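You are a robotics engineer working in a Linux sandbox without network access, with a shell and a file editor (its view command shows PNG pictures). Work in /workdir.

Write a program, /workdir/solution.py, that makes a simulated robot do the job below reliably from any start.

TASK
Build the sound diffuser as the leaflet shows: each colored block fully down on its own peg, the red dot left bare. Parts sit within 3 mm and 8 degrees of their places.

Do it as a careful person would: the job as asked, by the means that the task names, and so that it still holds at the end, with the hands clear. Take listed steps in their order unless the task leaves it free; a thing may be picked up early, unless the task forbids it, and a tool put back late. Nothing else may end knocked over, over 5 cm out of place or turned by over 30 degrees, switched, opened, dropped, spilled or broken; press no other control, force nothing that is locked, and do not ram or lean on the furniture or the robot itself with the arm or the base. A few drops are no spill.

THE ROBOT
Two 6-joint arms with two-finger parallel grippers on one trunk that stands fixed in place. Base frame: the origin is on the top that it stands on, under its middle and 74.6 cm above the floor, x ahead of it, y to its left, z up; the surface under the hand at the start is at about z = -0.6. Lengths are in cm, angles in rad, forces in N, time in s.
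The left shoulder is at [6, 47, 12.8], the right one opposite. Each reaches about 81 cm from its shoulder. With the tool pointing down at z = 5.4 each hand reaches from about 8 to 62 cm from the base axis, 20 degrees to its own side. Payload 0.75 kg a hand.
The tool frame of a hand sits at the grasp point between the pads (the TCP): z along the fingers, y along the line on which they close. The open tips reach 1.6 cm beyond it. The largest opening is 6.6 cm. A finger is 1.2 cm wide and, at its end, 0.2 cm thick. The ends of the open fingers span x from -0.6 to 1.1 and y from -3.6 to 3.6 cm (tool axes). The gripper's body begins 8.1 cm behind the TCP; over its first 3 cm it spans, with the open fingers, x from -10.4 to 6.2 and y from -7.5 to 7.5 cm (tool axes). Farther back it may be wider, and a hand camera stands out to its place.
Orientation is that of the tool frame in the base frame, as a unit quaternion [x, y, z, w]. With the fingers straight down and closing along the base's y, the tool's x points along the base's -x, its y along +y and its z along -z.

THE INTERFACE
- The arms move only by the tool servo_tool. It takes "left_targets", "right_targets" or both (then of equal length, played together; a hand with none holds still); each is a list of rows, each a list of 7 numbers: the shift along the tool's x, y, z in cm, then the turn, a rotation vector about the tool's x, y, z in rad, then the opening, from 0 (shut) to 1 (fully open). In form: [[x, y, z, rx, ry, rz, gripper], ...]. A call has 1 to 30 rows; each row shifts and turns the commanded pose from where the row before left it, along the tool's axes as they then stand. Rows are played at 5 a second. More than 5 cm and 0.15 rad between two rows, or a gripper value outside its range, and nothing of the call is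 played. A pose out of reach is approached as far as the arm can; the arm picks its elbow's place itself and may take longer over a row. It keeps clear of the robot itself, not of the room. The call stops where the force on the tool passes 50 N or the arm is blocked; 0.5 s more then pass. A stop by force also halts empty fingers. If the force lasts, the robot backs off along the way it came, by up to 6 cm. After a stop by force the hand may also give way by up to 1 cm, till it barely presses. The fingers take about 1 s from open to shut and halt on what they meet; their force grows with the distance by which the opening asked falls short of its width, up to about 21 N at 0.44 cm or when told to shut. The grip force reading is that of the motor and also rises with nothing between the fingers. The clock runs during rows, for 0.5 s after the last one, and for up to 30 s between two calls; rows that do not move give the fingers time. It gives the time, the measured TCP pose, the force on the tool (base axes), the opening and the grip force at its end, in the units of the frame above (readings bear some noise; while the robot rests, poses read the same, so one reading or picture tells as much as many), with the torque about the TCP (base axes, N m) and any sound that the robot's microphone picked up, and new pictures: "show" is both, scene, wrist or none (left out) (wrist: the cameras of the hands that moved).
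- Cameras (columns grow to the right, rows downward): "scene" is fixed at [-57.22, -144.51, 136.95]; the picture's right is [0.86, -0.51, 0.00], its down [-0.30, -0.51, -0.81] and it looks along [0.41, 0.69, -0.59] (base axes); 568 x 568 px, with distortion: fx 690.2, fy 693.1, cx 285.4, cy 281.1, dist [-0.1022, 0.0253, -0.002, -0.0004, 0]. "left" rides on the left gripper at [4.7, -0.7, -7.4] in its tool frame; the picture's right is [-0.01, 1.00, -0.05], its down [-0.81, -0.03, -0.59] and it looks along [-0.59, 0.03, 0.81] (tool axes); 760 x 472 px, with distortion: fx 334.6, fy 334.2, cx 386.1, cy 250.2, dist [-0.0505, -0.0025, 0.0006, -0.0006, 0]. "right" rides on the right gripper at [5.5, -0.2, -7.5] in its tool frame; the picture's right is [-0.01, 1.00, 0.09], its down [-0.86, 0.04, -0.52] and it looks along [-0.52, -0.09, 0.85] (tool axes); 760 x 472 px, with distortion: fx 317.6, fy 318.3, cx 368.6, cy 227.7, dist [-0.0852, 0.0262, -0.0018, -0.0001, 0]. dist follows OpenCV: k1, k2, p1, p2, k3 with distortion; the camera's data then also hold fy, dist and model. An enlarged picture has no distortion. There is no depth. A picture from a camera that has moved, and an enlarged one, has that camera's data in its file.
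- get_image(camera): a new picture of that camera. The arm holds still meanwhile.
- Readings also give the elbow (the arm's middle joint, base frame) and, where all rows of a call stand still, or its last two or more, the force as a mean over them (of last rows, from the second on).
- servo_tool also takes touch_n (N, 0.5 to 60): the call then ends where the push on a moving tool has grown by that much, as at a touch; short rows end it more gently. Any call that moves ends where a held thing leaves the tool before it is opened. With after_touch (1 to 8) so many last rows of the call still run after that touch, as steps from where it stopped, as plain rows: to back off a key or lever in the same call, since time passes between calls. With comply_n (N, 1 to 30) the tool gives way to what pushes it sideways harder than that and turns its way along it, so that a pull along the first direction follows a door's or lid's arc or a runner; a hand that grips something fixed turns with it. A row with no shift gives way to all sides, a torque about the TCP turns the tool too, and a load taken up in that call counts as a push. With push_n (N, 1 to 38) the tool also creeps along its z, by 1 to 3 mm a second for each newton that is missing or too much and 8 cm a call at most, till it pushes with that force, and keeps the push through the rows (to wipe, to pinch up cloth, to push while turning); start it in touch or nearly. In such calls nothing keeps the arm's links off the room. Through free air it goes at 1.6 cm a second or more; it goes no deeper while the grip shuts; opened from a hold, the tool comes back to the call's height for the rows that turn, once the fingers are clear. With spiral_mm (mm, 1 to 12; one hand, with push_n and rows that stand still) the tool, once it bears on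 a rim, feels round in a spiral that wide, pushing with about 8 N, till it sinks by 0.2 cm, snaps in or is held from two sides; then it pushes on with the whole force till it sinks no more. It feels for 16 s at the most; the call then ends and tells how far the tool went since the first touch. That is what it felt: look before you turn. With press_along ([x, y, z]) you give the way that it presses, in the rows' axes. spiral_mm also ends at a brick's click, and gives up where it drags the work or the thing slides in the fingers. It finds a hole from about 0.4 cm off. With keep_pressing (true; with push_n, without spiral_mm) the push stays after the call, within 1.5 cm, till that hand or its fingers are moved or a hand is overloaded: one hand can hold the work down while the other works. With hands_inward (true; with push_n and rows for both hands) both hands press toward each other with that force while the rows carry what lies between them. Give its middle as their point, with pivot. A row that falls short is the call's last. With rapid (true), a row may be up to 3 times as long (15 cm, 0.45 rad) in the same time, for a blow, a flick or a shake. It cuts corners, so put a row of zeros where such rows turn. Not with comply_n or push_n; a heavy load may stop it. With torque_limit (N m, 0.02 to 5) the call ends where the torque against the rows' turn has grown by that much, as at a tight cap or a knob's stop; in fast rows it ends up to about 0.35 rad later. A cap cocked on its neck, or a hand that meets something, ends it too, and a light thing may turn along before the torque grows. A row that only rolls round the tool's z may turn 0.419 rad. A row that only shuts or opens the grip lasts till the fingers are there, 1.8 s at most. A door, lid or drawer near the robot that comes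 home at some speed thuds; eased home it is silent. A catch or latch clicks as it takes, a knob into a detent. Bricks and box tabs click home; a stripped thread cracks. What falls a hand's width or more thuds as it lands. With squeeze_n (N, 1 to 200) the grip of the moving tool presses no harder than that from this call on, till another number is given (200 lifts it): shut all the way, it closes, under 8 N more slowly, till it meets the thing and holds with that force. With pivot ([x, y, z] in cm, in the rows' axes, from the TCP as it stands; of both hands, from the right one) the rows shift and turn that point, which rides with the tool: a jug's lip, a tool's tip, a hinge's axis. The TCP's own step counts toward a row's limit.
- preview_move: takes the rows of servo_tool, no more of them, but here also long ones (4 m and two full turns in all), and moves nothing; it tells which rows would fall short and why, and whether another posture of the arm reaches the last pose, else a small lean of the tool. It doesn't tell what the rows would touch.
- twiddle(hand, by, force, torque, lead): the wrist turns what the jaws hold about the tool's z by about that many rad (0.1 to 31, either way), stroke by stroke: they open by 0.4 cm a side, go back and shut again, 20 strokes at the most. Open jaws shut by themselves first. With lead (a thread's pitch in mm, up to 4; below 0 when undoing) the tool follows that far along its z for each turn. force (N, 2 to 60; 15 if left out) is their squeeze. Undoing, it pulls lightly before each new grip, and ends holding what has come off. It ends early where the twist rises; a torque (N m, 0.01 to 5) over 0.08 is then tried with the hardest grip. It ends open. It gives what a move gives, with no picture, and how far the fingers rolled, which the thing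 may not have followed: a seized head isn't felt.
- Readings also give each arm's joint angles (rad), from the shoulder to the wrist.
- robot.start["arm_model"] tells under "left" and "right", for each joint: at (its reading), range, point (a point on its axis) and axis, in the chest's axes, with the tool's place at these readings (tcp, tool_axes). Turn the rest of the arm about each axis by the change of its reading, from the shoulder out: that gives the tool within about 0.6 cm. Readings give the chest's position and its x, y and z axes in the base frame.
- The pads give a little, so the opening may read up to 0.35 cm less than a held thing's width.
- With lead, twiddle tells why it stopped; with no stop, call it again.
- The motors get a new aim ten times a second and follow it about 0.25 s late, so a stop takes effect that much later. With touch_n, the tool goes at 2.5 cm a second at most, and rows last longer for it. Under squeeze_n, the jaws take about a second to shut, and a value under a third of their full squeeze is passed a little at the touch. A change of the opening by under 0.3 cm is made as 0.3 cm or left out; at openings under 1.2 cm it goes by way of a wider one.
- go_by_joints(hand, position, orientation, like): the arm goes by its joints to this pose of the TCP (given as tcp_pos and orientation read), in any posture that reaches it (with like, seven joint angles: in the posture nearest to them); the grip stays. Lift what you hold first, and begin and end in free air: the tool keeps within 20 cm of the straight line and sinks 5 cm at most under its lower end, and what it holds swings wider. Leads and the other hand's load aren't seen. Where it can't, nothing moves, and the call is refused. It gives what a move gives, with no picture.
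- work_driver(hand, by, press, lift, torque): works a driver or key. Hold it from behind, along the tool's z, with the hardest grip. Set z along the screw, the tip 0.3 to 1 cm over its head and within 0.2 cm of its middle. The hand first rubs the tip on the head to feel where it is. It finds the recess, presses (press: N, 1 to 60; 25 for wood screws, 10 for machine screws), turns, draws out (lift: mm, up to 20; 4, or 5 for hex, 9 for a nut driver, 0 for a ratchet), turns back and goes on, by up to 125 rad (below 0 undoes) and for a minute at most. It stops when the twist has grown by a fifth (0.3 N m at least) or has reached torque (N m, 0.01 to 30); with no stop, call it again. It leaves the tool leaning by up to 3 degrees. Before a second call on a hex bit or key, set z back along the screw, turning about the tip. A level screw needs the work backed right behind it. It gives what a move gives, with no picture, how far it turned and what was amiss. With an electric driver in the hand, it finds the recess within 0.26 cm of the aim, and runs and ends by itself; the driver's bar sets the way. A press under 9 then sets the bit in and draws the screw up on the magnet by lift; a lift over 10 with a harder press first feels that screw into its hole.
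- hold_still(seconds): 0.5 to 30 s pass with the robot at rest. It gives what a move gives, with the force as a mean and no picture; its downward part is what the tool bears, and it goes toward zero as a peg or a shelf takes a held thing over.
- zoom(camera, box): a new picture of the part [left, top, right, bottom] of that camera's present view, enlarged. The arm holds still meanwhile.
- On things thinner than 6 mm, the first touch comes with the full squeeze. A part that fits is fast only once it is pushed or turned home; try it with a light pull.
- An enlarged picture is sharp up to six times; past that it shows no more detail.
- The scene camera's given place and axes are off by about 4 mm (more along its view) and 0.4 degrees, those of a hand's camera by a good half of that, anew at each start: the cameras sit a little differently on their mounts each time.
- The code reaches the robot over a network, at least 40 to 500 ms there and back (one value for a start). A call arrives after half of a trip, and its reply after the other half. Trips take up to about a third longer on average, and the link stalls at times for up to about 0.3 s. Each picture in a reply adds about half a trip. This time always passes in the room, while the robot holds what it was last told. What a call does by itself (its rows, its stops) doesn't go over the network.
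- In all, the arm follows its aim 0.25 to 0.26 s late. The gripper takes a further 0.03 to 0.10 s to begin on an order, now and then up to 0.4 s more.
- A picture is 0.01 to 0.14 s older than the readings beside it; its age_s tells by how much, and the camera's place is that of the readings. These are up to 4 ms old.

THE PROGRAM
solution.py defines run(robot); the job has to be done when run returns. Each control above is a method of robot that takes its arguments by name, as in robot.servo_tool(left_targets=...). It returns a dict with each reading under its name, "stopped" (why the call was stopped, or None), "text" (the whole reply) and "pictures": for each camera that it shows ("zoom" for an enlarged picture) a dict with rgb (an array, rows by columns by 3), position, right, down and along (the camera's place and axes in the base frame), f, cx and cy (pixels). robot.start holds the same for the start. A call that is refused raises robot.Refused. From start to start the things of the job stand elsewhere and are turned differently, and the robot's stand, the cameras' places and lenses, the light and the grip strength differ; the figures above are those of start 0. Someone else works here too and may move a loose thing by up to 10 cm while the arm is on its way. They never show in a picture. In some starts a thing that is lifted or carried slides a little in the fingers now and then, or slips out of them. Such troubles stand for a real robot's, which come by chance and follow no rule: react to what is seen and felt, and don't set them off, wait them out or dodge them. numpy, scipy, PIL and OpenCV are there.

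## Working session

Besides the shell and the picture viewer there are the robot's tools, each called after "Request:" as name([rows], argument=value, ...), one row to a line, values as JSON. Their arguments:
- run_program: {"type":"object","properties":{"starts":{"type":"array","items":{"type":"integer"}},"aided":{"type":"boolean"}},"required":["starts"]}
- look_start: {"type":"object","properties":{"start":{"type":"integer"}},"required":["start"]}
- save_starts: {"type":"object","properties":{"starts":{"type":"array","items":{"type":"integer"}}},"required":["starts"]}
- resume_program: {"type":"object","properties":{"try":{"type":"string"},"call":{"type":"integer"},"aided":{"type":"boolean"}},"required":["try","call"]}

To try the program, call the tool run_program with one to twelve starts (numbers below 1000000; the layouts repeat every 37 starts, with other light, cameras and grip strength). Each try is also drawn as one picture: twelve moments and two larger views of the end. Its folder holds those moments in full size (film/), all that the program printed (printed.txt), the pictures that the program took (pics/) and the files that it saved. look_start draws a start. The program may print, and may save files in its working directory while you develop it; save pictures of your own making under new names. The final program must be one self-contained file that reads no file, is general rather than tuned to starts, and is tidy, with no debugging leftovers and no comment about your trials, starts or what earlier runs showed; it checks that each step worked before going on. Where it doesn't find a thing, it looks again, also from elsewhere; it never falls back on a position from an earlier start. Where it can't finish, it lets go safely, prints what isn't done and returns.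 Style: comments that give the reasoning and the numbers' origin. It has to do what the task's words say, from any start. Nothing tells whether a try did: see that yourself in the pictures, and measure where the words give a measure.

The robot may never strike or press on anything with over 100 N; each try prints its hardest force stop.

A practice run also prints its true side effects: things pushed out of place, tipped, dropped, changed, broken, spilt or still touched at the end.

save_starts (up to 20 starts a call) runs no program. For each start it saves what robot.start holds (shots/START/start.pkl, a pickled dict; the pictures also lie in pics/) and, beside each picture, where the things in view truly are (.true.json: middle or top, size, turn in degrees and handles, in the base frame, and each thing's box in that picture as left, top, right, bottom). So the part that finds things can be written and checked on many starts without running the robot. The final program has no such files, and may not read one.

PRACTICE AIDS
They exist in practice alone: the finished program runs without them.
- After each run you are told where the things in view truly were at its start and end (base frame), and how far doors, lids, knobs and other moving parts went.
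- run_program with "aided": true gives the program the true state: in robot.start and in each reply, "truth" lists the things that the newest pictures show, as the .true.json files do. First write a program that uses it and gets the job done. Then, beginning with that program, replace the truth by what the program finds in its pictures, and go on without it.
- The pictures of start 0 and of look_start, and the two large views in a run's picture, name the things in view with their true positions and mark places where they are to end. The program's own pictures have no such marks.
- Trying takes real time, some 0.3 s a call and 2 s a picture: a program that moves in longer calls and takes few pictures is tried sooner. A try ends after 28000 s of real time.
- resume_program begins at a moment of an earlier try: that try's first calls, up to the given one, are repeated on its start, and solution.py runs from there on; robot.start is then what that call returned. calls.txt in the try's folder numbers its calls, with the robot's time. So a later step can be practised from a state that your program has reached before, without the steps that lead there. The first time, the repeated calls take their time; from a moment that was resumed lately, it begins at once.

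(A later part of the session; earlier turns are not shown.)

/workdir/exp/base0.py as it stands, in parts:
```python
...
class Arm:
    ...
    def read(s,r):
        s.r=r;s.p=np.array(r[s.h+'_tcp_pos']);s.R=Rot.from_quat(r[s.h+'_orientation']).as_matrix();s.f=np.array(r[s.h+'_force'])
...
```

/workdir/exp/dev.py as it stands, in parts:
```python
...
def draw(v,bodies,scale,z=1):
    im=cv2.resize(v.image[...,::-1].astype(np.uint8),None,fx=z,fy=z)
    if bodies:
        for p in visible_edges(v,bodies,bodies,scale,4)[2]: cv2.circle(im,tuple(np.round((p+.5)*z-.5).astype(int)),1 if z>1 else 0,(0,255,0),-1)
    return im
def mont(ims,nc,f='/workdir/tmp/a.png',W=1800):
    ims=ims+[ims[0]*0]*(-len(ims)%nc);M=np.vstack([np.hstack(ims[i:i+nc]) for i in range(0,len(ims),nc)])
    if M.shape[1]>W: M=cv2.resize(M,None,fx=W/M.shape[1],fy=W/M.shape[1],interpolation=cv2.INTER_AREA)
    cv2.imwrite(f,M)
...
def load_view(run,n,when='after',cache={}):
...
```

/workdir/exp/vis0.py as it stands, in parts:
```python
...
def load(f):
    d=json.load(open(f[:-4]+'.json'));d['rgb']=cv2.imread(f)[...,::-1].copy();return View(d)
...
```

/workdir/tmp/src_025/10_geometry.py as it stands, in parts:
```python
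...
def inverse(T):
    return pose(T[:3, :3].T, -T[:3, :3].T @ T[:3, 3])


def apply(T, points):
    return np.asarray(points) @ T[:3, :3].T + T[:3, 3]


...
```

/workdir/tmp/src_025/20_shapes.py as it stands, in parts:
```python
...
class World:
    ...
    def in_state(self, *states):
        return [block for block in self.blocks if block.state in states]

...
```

View /workdir/tmp/a.png

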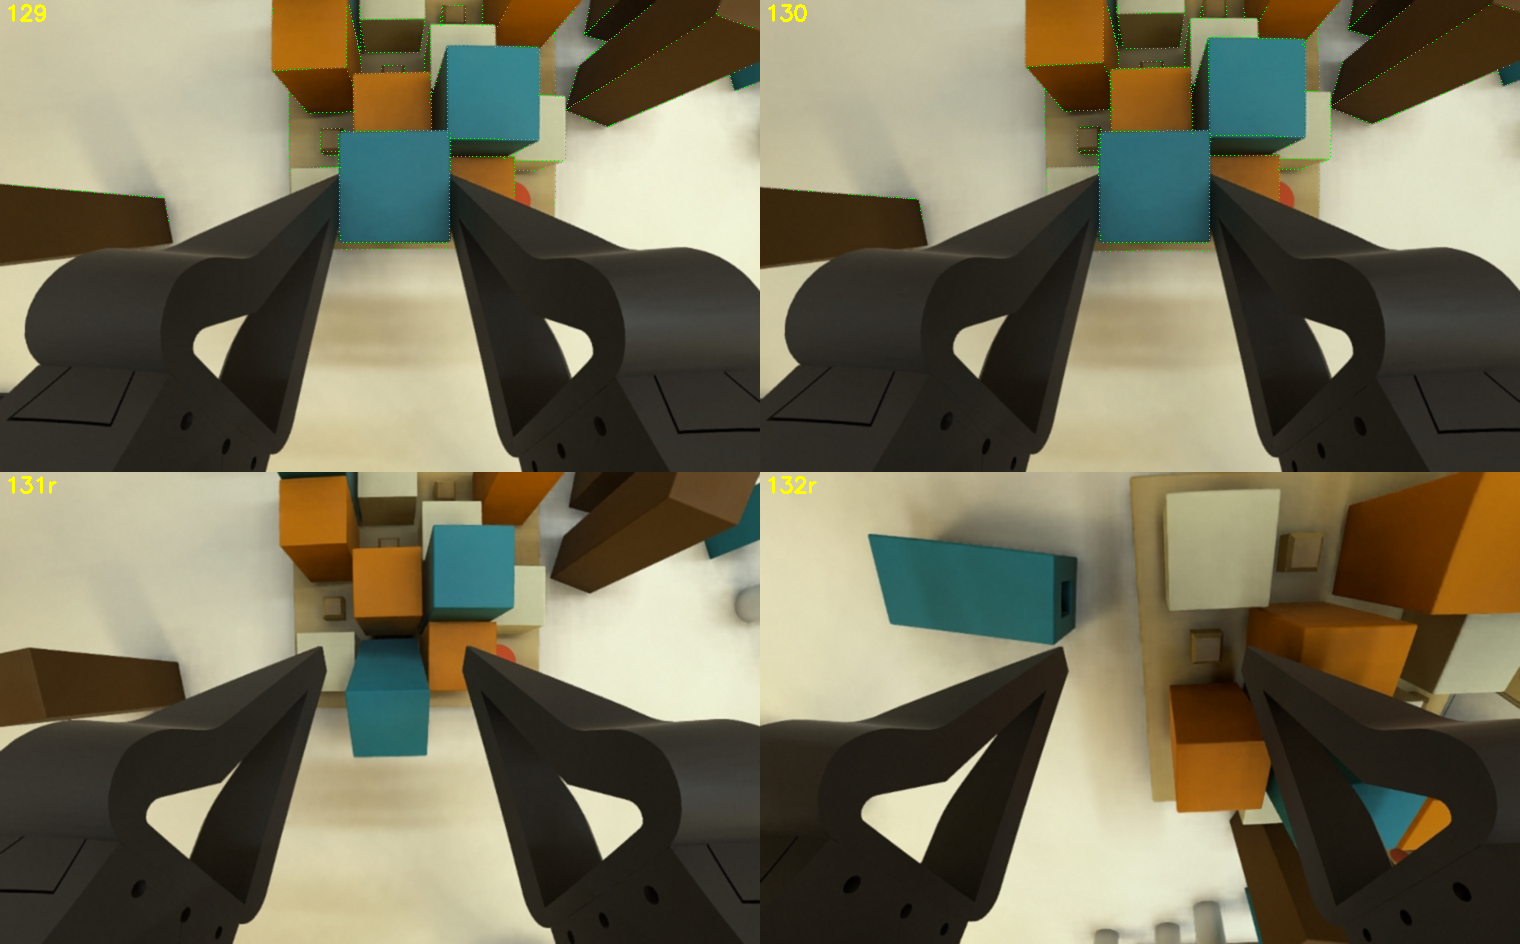

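```bash
cd /workdir && grep -n '' runs/025_start1062/trace.txt | sed -n '138,147p' | cut -c1-200; python3 - <<'E'
import pickle
F,T=pickle.load(open('/workdir/runs/025_start1062/more.pkl','rb'))
for n in range(115,131):
    print(n,[ (t['centre'],t['yaw'],t['tilt']) for t in T[n] or [] if 'teal' in t['name'] and t['centre'][0]<44 and abs(t['centre'][0]-37.2)>0.15])
E
cat src/35_fit.py; cat exp/dev.py
```

```text
138:v114 t670 agr 488/0.90 p 66/0.86/0.57 t 60/1.00/1.00 d[ 0.08 -0.04 -0.02] dh[ 0.16 0. 0.16 -0.03 1.66 -0. ] off[ 0.29 -0.03 8.67 0.07 -1.65 0.01]
139:v115 t671 agr 495/0.93 p 68/0.88/0.80 t 60/0.97/1.00 d[ 0.05 -0.05 -0.03] dh[ 0.07 -0. 0.06 0.04 0.68 -0.02] off[ 0.18 -0.14 8.77 -0.26 -0.77 -0.1 ]
140:v116 t671 agr 495/0.93 p 68/0.88/0.60 t 60/0.97/1.00 d[ 0.05 -0.05 -0.03] dh[ 0.03 0. 0.03 0. 0.31 -0.02] off[ 0.22 -0.14 8.77 -0.28 -1.06 -0.1 ]
141:MOVE left teal held [33.6 11.6 10.3] -> (1, 0) [33.4 11.8  1.5] lean 35 cost 0.0 w 3.66
142:v117 t674 agr 486/0.92 p 71/0.89/0.83 t 62/0.97/1.00 d[ 0.07 -0.03 -0.02] dh[ 0.1 0.03 0.05 -0.09 0.81 -0.34] off[ 0.16 -0.07 9.73 -0.16 -1.21 0.22]
143:v118 t677 agr 513/0.89 p 72/0.67/0.83 t 62/0.95/1.00 d[ 0.04 -0.05 -0.05] dh[ 0.04 -0.01 0.03 0.04 0.36 0.09] off[ 0.13 0.05 8.49 0.24 -0.32 0.07]
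144:v119 t679 agr 500/0.92 p 58/0.76/0.83 t 62/0.98/1.00 d[ 0.05 -0.02 -0.03] dh[-0.01 0.01 -0.01 -0.01 -0.1 -0.1 ] off[-0. -0.08 8.77 -0.22 0.04 0.14]
145:v120 t683 agr 536/0.94 p 67/0.88/0.83 t 62/0.97/1.00 d[ 0.03 -0.03 0.01] dh[ 0.05 -0.02 0.03 0.07 0.46 0.11] off[ 0.16 -0.02 6.34 0.19 -0.9 0.17]
146:v121 t685 agr 533/0.93 p 69/0.88/0.83 t 62/0.95/1.00 d[ 0.05 -0.03 -0.04] dh[-0.01 0. 0.01 -0.04 -0.09 0.04] off[ 0.18 -0.07 6.54 -0.29 -0.24 -0.07]
147:v122 t686 agr 538/0.95 p 69/0.90/0.67 t 62/0.98/1.00 d[ 0.05 -0.06 -0.05] dh[-0. 0. -0. 0.01 -0.03 -0.03] off[ 0.15 -0.05 6.34 -0.15 -0.2 0.19]
115 [([33.2, 11.9, 14.4], 89.0, 3)]
116 [([33.2, 11.9, 14.4], 89.0, 3)]
117 [([33.1, 12.0, 15.4], 89.0, 3)]
118 [([33.1, 12.0, 14.1], 89.0, 4)]
119 [([33.0, 11.9, 14.4], 89.0, 4)]
120 [([33.1, 12.0, 11.9], 89.0, 4)]
121 [([33.2, 12.0, 12.2], 89.0, 5)]
122 [([33.1, 12.0, 12.0], 89.0, 5)]
123 [([33.0, 12.0, 11.9], 90.0, 5)]
124 [([33.2, 11.9, 9.8], 89.0, 4)]
125 [([33.2, 11.9, 9.8], 89.0, 4)]
126 [([33.2, 11.9, 9.8], 89.0, 4)]
127 [([33.2, 11.9, 9.8], 89.0, 4)]
128 [([33.2, 11.9, 9.8], 89.0, 4)]
129 [([33.1, 11.9, 7.3], 89.0, 4)]
130 [([33.1, 11.9, 6.8], 89.0, 4)]
# ---------------------------------------------------------------- fitting models to edges

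def unhidden(view, points, bodies, scale):
    """Which points show in the view: inside the picture, beside the fingers and behind none of the bodies."""
    shown = ~view.misses(points, view.index(view.project(points)))
    for body in bodies:
        back = inverse(body.T)
        origin = apply(back, view.camera[:3, 3])
        rays = apply(back, points[shown])[:, None] - origin + 1e-9
        centres, halves = body.shape.boxes[:, 0] * scale - origin, body.shape.boxes[:, 1] * scale - 0.09
        a, b = (centres - halves) / rays, (centres + halves) / rays
        enter, leave = np.minimum(a, b).max(2), np.maximum(a, b).min(2)
        shown[shown] = ~((enter < leave) & (enter < 1) & (leave > 0)).any(1)
    return shown


def visible_edges(view, bodies, screens, scale, spacing=7):
    """Points on the bodies' edges, some pixels apart, that the screens don't hide.

    Returns for each its body's number, its place, its pixel and the edge's direction in the picture.
    """
    parts = []
    for number, body in enumerate(bodies):
        shape = body.shape
        ends = view.project(apply(body.T, shape.edges[:, :2] * scale))
        counts = np.clip(norm(ends[:, 0] - ends[:, 1], axis=1) / spacing, 0, 50).astype(int)
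        points, runs, first, second = shape.sample(counts)
        sight = points * scale - apply(inverse(body.T), view.camera[:3, 3])
        shown, outline = facing(sight, first, second)
        # A rounded edge shows where the line of sight grazes it, or else midway between its faces.
        graze = unit(np.cross(runs, sight))
        graze *= np.sign((graze * (first + second)).sum(1, keepdims=True))
        points = points + shape.rounding * (np.where(outline[:, None], graze, unit(first + second)) - first - second)
        parts.append((np.full(shown.sum(), number), apply(body.T, points[shown] * scale), runs[shown] @ body.T[:3, :3].T))
    owners, points, runs = (np.concatenate(part) for part in zip(*parts))
    shown = unhidden(view, points, screens, scale)
    pixels = view.project(points[shown])
    return owners[shown], points[shown], pixels, unit(view.project((points + 0.01 * runs)[shown]) - pixels)


def edge_equations(view, bodies, screens, scale, reach):
    """Weighted linear equations slope . (shift of a point) = offset, that would bring model edges onto seen ones."""
    owners, points, pixels, tangents = visible_edges(view, bodies, screens, scale)
    offsets, normals = view.nearest_edges(pixels, tangents, reach)
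    slopes = np.stack([((view.project(points + 1e-3 * d) - pixels) * normals).sum(1) / 1e-3 for d in np.eye(3)], 1)
    found = ~np.isnan(offsets)
    # Cauchy weights keep stray edges out. Neighbouring errors are alike, so each counts as a whole pixel.
    weights = 1 / np.hypot(1, offsets[found] * 4 / reach)
    return owners[found], points[found], slopes[found] * weights[:, None], offsets[found] * weights


def about(points, slopes, pivots):
    """The equations' slopes for a shift and a turn about the pivots."""
    return np.hstack([slopes, np.cross(points - pivots, slopes)])


def fit_body(views, body, screens, scale, slack, reaches=(4, 3, 2, 2)):
    """Move one body, by about its slack (cm, rad) at most, until its edges lie on the pictures'."""
    start, centre = body.T, pose(at=body.shape.edges[:, :2].mean((0, 1)) * scale)
    for reach in reaches:
        parts = [edge_equations(view, [body], screens, scale, reach) for view in views]
        _, points, slopes, offsets = (np.concatenate(part) for part in zip(*parts))
        middle = body.T @ centre
        step = np.linalg.lstsq(np.vstack([about(points, slopes, middle[:3, 3]), np.diag(1 / np.array(slack))]),
                               np.r_[offsets, difference(start @ centre, middle) / slack], rcond=None)[0]
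        body.T = moved(middle, step) @ inverse(centre)


# How far (cm, rad) a body may lie from where it is expected. A seated block has the play of its hole.
SLACK = {"loose": np.array([0.15, 0.15, 0.003, 3e-4, 3e-4, 0.03]),
         "seated": np.array([0.05, 0.05, 0.01, 0.002, 0.002, 0.03]),
         "askew": np.array([0.5, 0.5, 0.5, 0.1, 0.1, 0.1]),
         "panel": np.array([0.1, 0.1, 0.003, 1e-4, 1e-4, 0.006])}


def adjust(world, views, reaches, surveying=False):
    """Fit the views' poses and the things' places together; when surveying, also the kit's size and the table.

    Returns for each eye its views and the covariance of their poses.
    """
    bodies = world.landmarks()
    starts, first = [body.T for body in bodies], 6 * len(views)
    size = first + 6 * len(bodies) + 1
    groups = {}
    for i, view in enumerate(views):
        groups.setdefault(view.eye, []).append(i)
    groups = {eye: ([views[i] for i in own], (6 * np.c_[own] + np.arange(6)).ravel()) for eye, own in groups.items()}
    for reach in reaches:
        normal, pull = np.zeros((size, size)), np.zeros(size)
        origins = np.array([body.T[:3, 3] for body in bodies])
        for i, view in enumerate(views):
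            owners, points, slopes, offsets = edge_equations(view, bodies, world.bodies(), world.scale, reach)
            J = np.zeros((len(owners), size))
            J[:, 6 * i:6 * i + 6] = -about(points, slopes, view.tool[:3, 3])
            np.put_along_axis(J, first + 6 * owners[:, None] + np.arange(6), about(points, slopes, origins[owners]), 1)
            J[:, -1] = (slopes * (points - origins[owners])).sum(1) / world.scale
            normal, pull = normal + J.T @ J, pull + J.T @ offsets
        for eye, (own, columns) in groups.items():
            _, mean, covariance = eye.expect(own)
            weight = np.linalg.inv(covariance)
            normal[np.ix_(columns, columns)] += weight
            pull[columns] += weight @ (mean - np.concatenate([difference(v.tool, v.reading) for v in own]))
        for i, (body, start) in enumerate(zip(bodies, starts)):
            J = np.zeros((6, size))
            J[:, first + 6 * i:first + 6 * i + 6] = np.eye(6)
            slack, expected = SLACK[body.state].copy(), start
            if body is world.panel:
                slack = np.array([3, 3, 1, 1e-4, 1e-4, 0.2]) if surveying else SLACK["panel"]
            elif body.state == "seated":     # it rides on the panel
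                expected = world.seat(body.cell, body.T)
                J[:, first:first + 6] = -np.eye(6)
                J[:3, first + 5] = -np.cross(UP, origins[i] - origins[0])
            elif surveying:                  # it stands on the same table as the panel
                slack[[0, 1, 5]], expected = (3, 3, 0.3), shift(z=world.table - starts[0][2, 3]) @ start
                J[2, first + 2] = -1
            J /= slack[:, None]
            normal, pull = normal + J.T @ J, pull + J.T @ (difference(expected, body.T) / slack)
        normal[-1, -1] += 1e2 if surveying else 1e14
        step = np.linalg.solve(normal, pull)
        for view, own in zip(views, step[:first].reshape(-1, 6)):
            view.tool = moved(view.tool, own)
        for body, own in zip(bodies, step[first:-1].reshape(-1, 6)):
            body.T = moved(body.T, own)
        world.scale += step[-1]
    covariance = np.linalg.inv(normal)
    return {eye: (own, covariance[np.ix_(columns, columns)]) for eye, (own, columns) in groups.items()}


def align(world, view, doubt):
    """Coarse search, `doubt` times as wide as the eye expects, for the pose that the known things were seen from."""
    _, mean, covariance = view.eye.expect([view])
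    view.tool = moved(view.reading, mean)
    _, points, _, tangents = visible_edges(view, world.landmarks(), world.bodies(), world.scale, spacing=12)
    covariance = doubt ** 2 * (covariance + np.diag((Eye.LOCAL / 2) ** 2))
    weight = np.linalg.inv(covariance)

    def merit(steps, blur):
        match = view.edge_match(view.project(displaced(points, steps, view.tool[:3, 3])), tangents, blur)
        return match.sum(1) - ((steps @ weight) * steps).sum(1)

    if len(points) > 15:
        view.tool = moved(view.tool, climb(merit, covariance, (8, 5, 3.5, 2.5, 1.5)))


def edges_found(views, bodies, screens, scale, spacing=7):
    """How many of the bodies' edge points should show in the views, and the share that does."""
    found = []
    for view in views:
        _, _, pixels, tangents = visible_edges(view, bodies, screens, scale, spacing)
        found.extend((abs(view.nearest_edges(pixels, tangents, 2)[0]) < 1.2) & (view.edge_match(pixels, tangents, 2) > 0.3))
    return len(found), sum(found) / max(len(found), 1)


def evidence(view, body, screens, scale):
    """What edges_found() gives for one body in one view, and the share of its spots that have their colour."""
    spots, normals = apply(body.T, body.shape.spot_places[:, 0] * scale), body.shape.spot_places[:, 1] @ body.T[:3, :3].T
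    shown = ((unit(spots - view.camera[:3, 3]) * normals).sum(1) < -0.15) & unhidden(view, spots, screens, scale)
    right = view.classes[(body.shape.spot_colours[shown], *view.index(view.project(spots[shown])))]
    return *edges_found([view], [body], screens, scale), right.mean() if len(right) > 3 else np.nan
import glob,pickle,json,time,sys
for f in sorted(glob.glob('/workdir/src/[0-8]*.py')): exec(compile(open(f).read(),f,'exec'))
np.set_printoptions(precision=2,suppress=True,linewidth=170)
def truth(st):
    th={}
    for c in ['scene','left','right']:
        for t in json.load(open(f'/workdir/shots/{st%37}/pics/000_{c}.true.json'))['things']: th[(t['name'],tuple(t['centre']))]=t
    th=[t for t in th.values() if 'block' in t['name'] or 'panel' in t['name']];p=[t for t in th if 'panel' in t['name']][0]
    w=World();s=w.scale=p['size'][0]/19.8;z0=np.mean([t['centre'][2]-HEIGHT[t['name'].split()[0]]*s/2 for t in th if t is not p])
    w.panel=Body('panel',pose((0,0,np.radians(p['yaw'])),(*p['centre'][:2],z0)));w.blocks=[Body(t['name'].split()[0],pose((0,0,np.radians(t['yaw'])),(*t['centre'][:2],z0))) for t in th if t is not p]
    return w
class Fake:
    def __init__(s,start): s.start=start
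def load_survey(st):
    L=pickle.load(open(f'/workdir/runs/008_start{st}/log.pkl','rb'));r=Fake(L[0]);V=[]
    for h in('left','right'):
        d=Drive(r,h);e=Eye(d,L[0]['pictures'][h]);own=[]
        for rep in L[1:]:
            if h in rep['pictures']: d._read(rep);own.append(View(rep['pictures'][h],d.reading,d.width,e))
        e.set_up(own)
        for v in own: v.prepare()
        V+=own
    return V
def draw(v,bodies,scale,z=1):
    im=cv2.resize(v.image[...,::-1].astype(np.uint8),None,fx=z,fy=z)
    if bodies:
        for p in visible_edges(v,bodies,bodies,scale,4)[2]: cv2.circle(im,tuple(np.round((p+.5)*z-.5).astype(int)),1 if z>1 else 0,(0,255,0),-1)
    return im
def mont(ims,nc,f='/workdir/tmp/a.png',W=1800):
    ims=ims+[ims[0]*0]*(-len(ims)%nc);M=np.vstack([np.hstack(ims[i:i+nc]) for i in range(0,len(ims),nc)])
    if M.shape[1]>W: M=cv2.resize(M,None,fx=W/M.shape[1],fy=W/M.shape[1],interpolation=cv2.INTER_AREA)
    cv2.imwrite(f,M)
def mapped(st):
    """views with fitted poses and the true world brought into the fitted frame"""
    import os
    V=load_survey(st);f=f'/workdir/tmp/map{st}.pkl'
    if not os.path.exists(f):
        w,_=map_table(V)
        pickle.dump((w.scale,[(b.kind,b.T) for b in w.bodies()],[v.tool for v in V]),open(f,'wb'))
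    s,B,T=pickle.load(open(f,'rb'));w=World();w.scale=s;B=[Body(*b) for b in B];w.panel,w.blocks=B[0],B[1:]
    for v,t in zip(V,T): v.tool=t
    return w,V
def load_run(run):
    R,S,P=pickle.load(open(f'/workdir/runs/{run}/rec.pkl','rb'));S=dict(S,pictures=P);r=Fake(S)
    return R,{h:Arm(r,h) for h in('left','right')}
def load_view(run,n,when='after',cache={}):
    if run not in cache: cache[run]=load_run(run)
    R,A=cache[run];r=R[n];a=A[r['side']];e=a.eye;k=r if 'mount' in r else [x for x in R if 'mount' in x and x['side']==r['side']][0]
    e.mount,e.white=k['mount'],k['white'];e.state,e.covariance,e.offsets,e.posture=k['eye']
    v=View(dict(r['meta'],rgb=cv2.imread(f'/workdir/runs/{run}/v{n:03d}.jpg')[...,::-1]),r['reading'],r['opening'],e);v.prepare();v.rec=r;v.arm=a
    if when=='after' and 'tool' in r: v.tool=r['tool']
    w=World();w.scale=k['scale'];B=[]
    for kind,T,state,cell in k[when]: b=Body(kind,T,state);b.cell=cell;B.append(b)
    w.panel,w.blocks=B[0],B[1:];w.fixtures,w.clutter=pickle.load(open(f'/workdir/runs/{run}/room.pkl','rb'));w.clutter=w.clutter.astype(float)
    return w,v
```

```bash
cd /workdir && grep -n '' runs/025_start1062/trace.txt | sed -n '128,139p' | cut -c1-200; python3 - <<'E'
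import pickle
F,T=pickle.load(open('/workdir/runs/025_start1062/more.pkl','rb'))
for n in range(107,116):
    print(n,[ (t['centre'],t['yaw'],t['tilt']) for t in T[n] or [] if 'teal' in t['name'] and t['centre'][0]<44 and abs(t['centre'][0]-37.2)>0.15])
E
python3 - <<'E'
exec(open('/workdir/exp/dev.py').read())
ims=[]
for n in (112,113,114,122):
    w,v=load_view('025_start1062',n)
    b=w.in_state('held')
    h=v.rec['hold']; print(n,h[:3,3],np.degrees(np.arctan2(h[0,2],-h[2,2])), apply(inverse(h),v.eye.mount[:3,3]))
    im=draw(v,b,w.scale,4)[400:1100,1250:1950];ims.append(im)
mont(ims,2,W=1400)
E
```

```text
128:v108 t613 agr 606/0.91 p 100/0.91/0.75 t 68/1.00/1.00 d[ 0.03 -0.01 -0.02] dh[ 0.01 0.01 0.01 -0.01 0.06 -0.05] off[ 0.07 -0.05 0.85 0.01 -0.4 -0.25]
129:  push 0.52/4/6 0.10/7/7 0.07/11/16 drift 0.21 0.6 True 
130:v109 t620 agr 628/0.94 p 111/0.92/0.92 t 47/0.72/1.00 d[ 0.02 -0.04 -0.02]
131:  onpeg True [-0.04 0.01 0.04 0.16 -1.04 -0.07]
132:MOVE left teal loose [ 38.6 -12.9  -0.4] -> (1, 0) [33.3 11.8  1.5] lean 40 cost 7.2 w 5.03
133:v110 t633 agr 314/0.94 p 61/0.75/0.93 t 41/1.00/1.00 d[-0.05 0. 0.02]
134:v111 t636 agr 262/0.90 p 62/0.90/1.00 t 59/0.97/1.00 d[-0.04 -0.04 -0.01]
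135:v112 t644 agr 190/0.81 p 39/0.79/nan t 75/0.96/1.00 d[ 0.01 -0.03 -0. ] dh[-0.06 -0.6 -0.09 0.53 0.01 0.68]
136:MOVE left teal held [ 38.5 -12.3  -0.1] -> (1, 0) [33.3 11.8  1.5] lean 41 cost 0.0 w 3.70
137:v113 t667 agr 493/0.82 p 62/0.82/0.86 t 60/1.00/1.00 d[ 0.08 -0.07 0.01] dh[ 0.31 -0.06 0.26 0.04 3.21 0.65] off[ 0.07 -0.05 8.94 0.54 -2.37 -0.24]
138:v114 t670 agr 488/0.90 p 66/0.86/0.57 t 60/1.00/1.00 d[ 0.08 -0.04 -0.02] dh[ 0.16 0. 0.16 -0.03 1.66 -0. ] off[ 0.29 -0.03 8.67 0.07 -1.65 0.01]
139:v115 t671 agr 495/0.93 p 68/0.88/0.80 t 60/0.97/1.00 d[ 0.05 -0.05 -0.03] dh[ 0.07 -0. 0.06 0.04 0.68 -0.02] off[ 0.18 -0.14 8.77 -0.26 -0.77 -0.1 ]
107 [([37.4, 8.0, 7.2], -1.0, 1), ([38.7, -12.7, 3.6], 3.0, 0)]
108 [([38.7, -12.7, 3.6], 3.0, 0)]
109 [([38.7, -12.7, 3.6], 3.0, 0)]
110 [([38.7, -12.7, 3.6], 3.0, 0)]
111 [([38.7, -12.7, 3.6], 3.0, 0)]
112 [([38.4, -12.2, 4.0], 3.0, 5)]
113 [([33.2, 11.9, 14.5], 89.0, 2)]
114 [([33.3, 12.0, 14.3], 89.0, 2)]
115 [([33.2, 11.9, 14.4], 89.0, 3)]
112 [-4.43  0.05  7.05] 40.79933062735644 [ 2.08  0.07 16.91]
113 [-4.12 -0.    7.31] 37.58940718310272 [ 1.53  0.01 17.01]
114 [-3.96 -0.    7.47] 35.93049643462938 [ 1.26  0.01 17.08]
122 [-3.7   0.02  7.66] 33.526498498414036 [ 0.86  0.03 17.14]
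```

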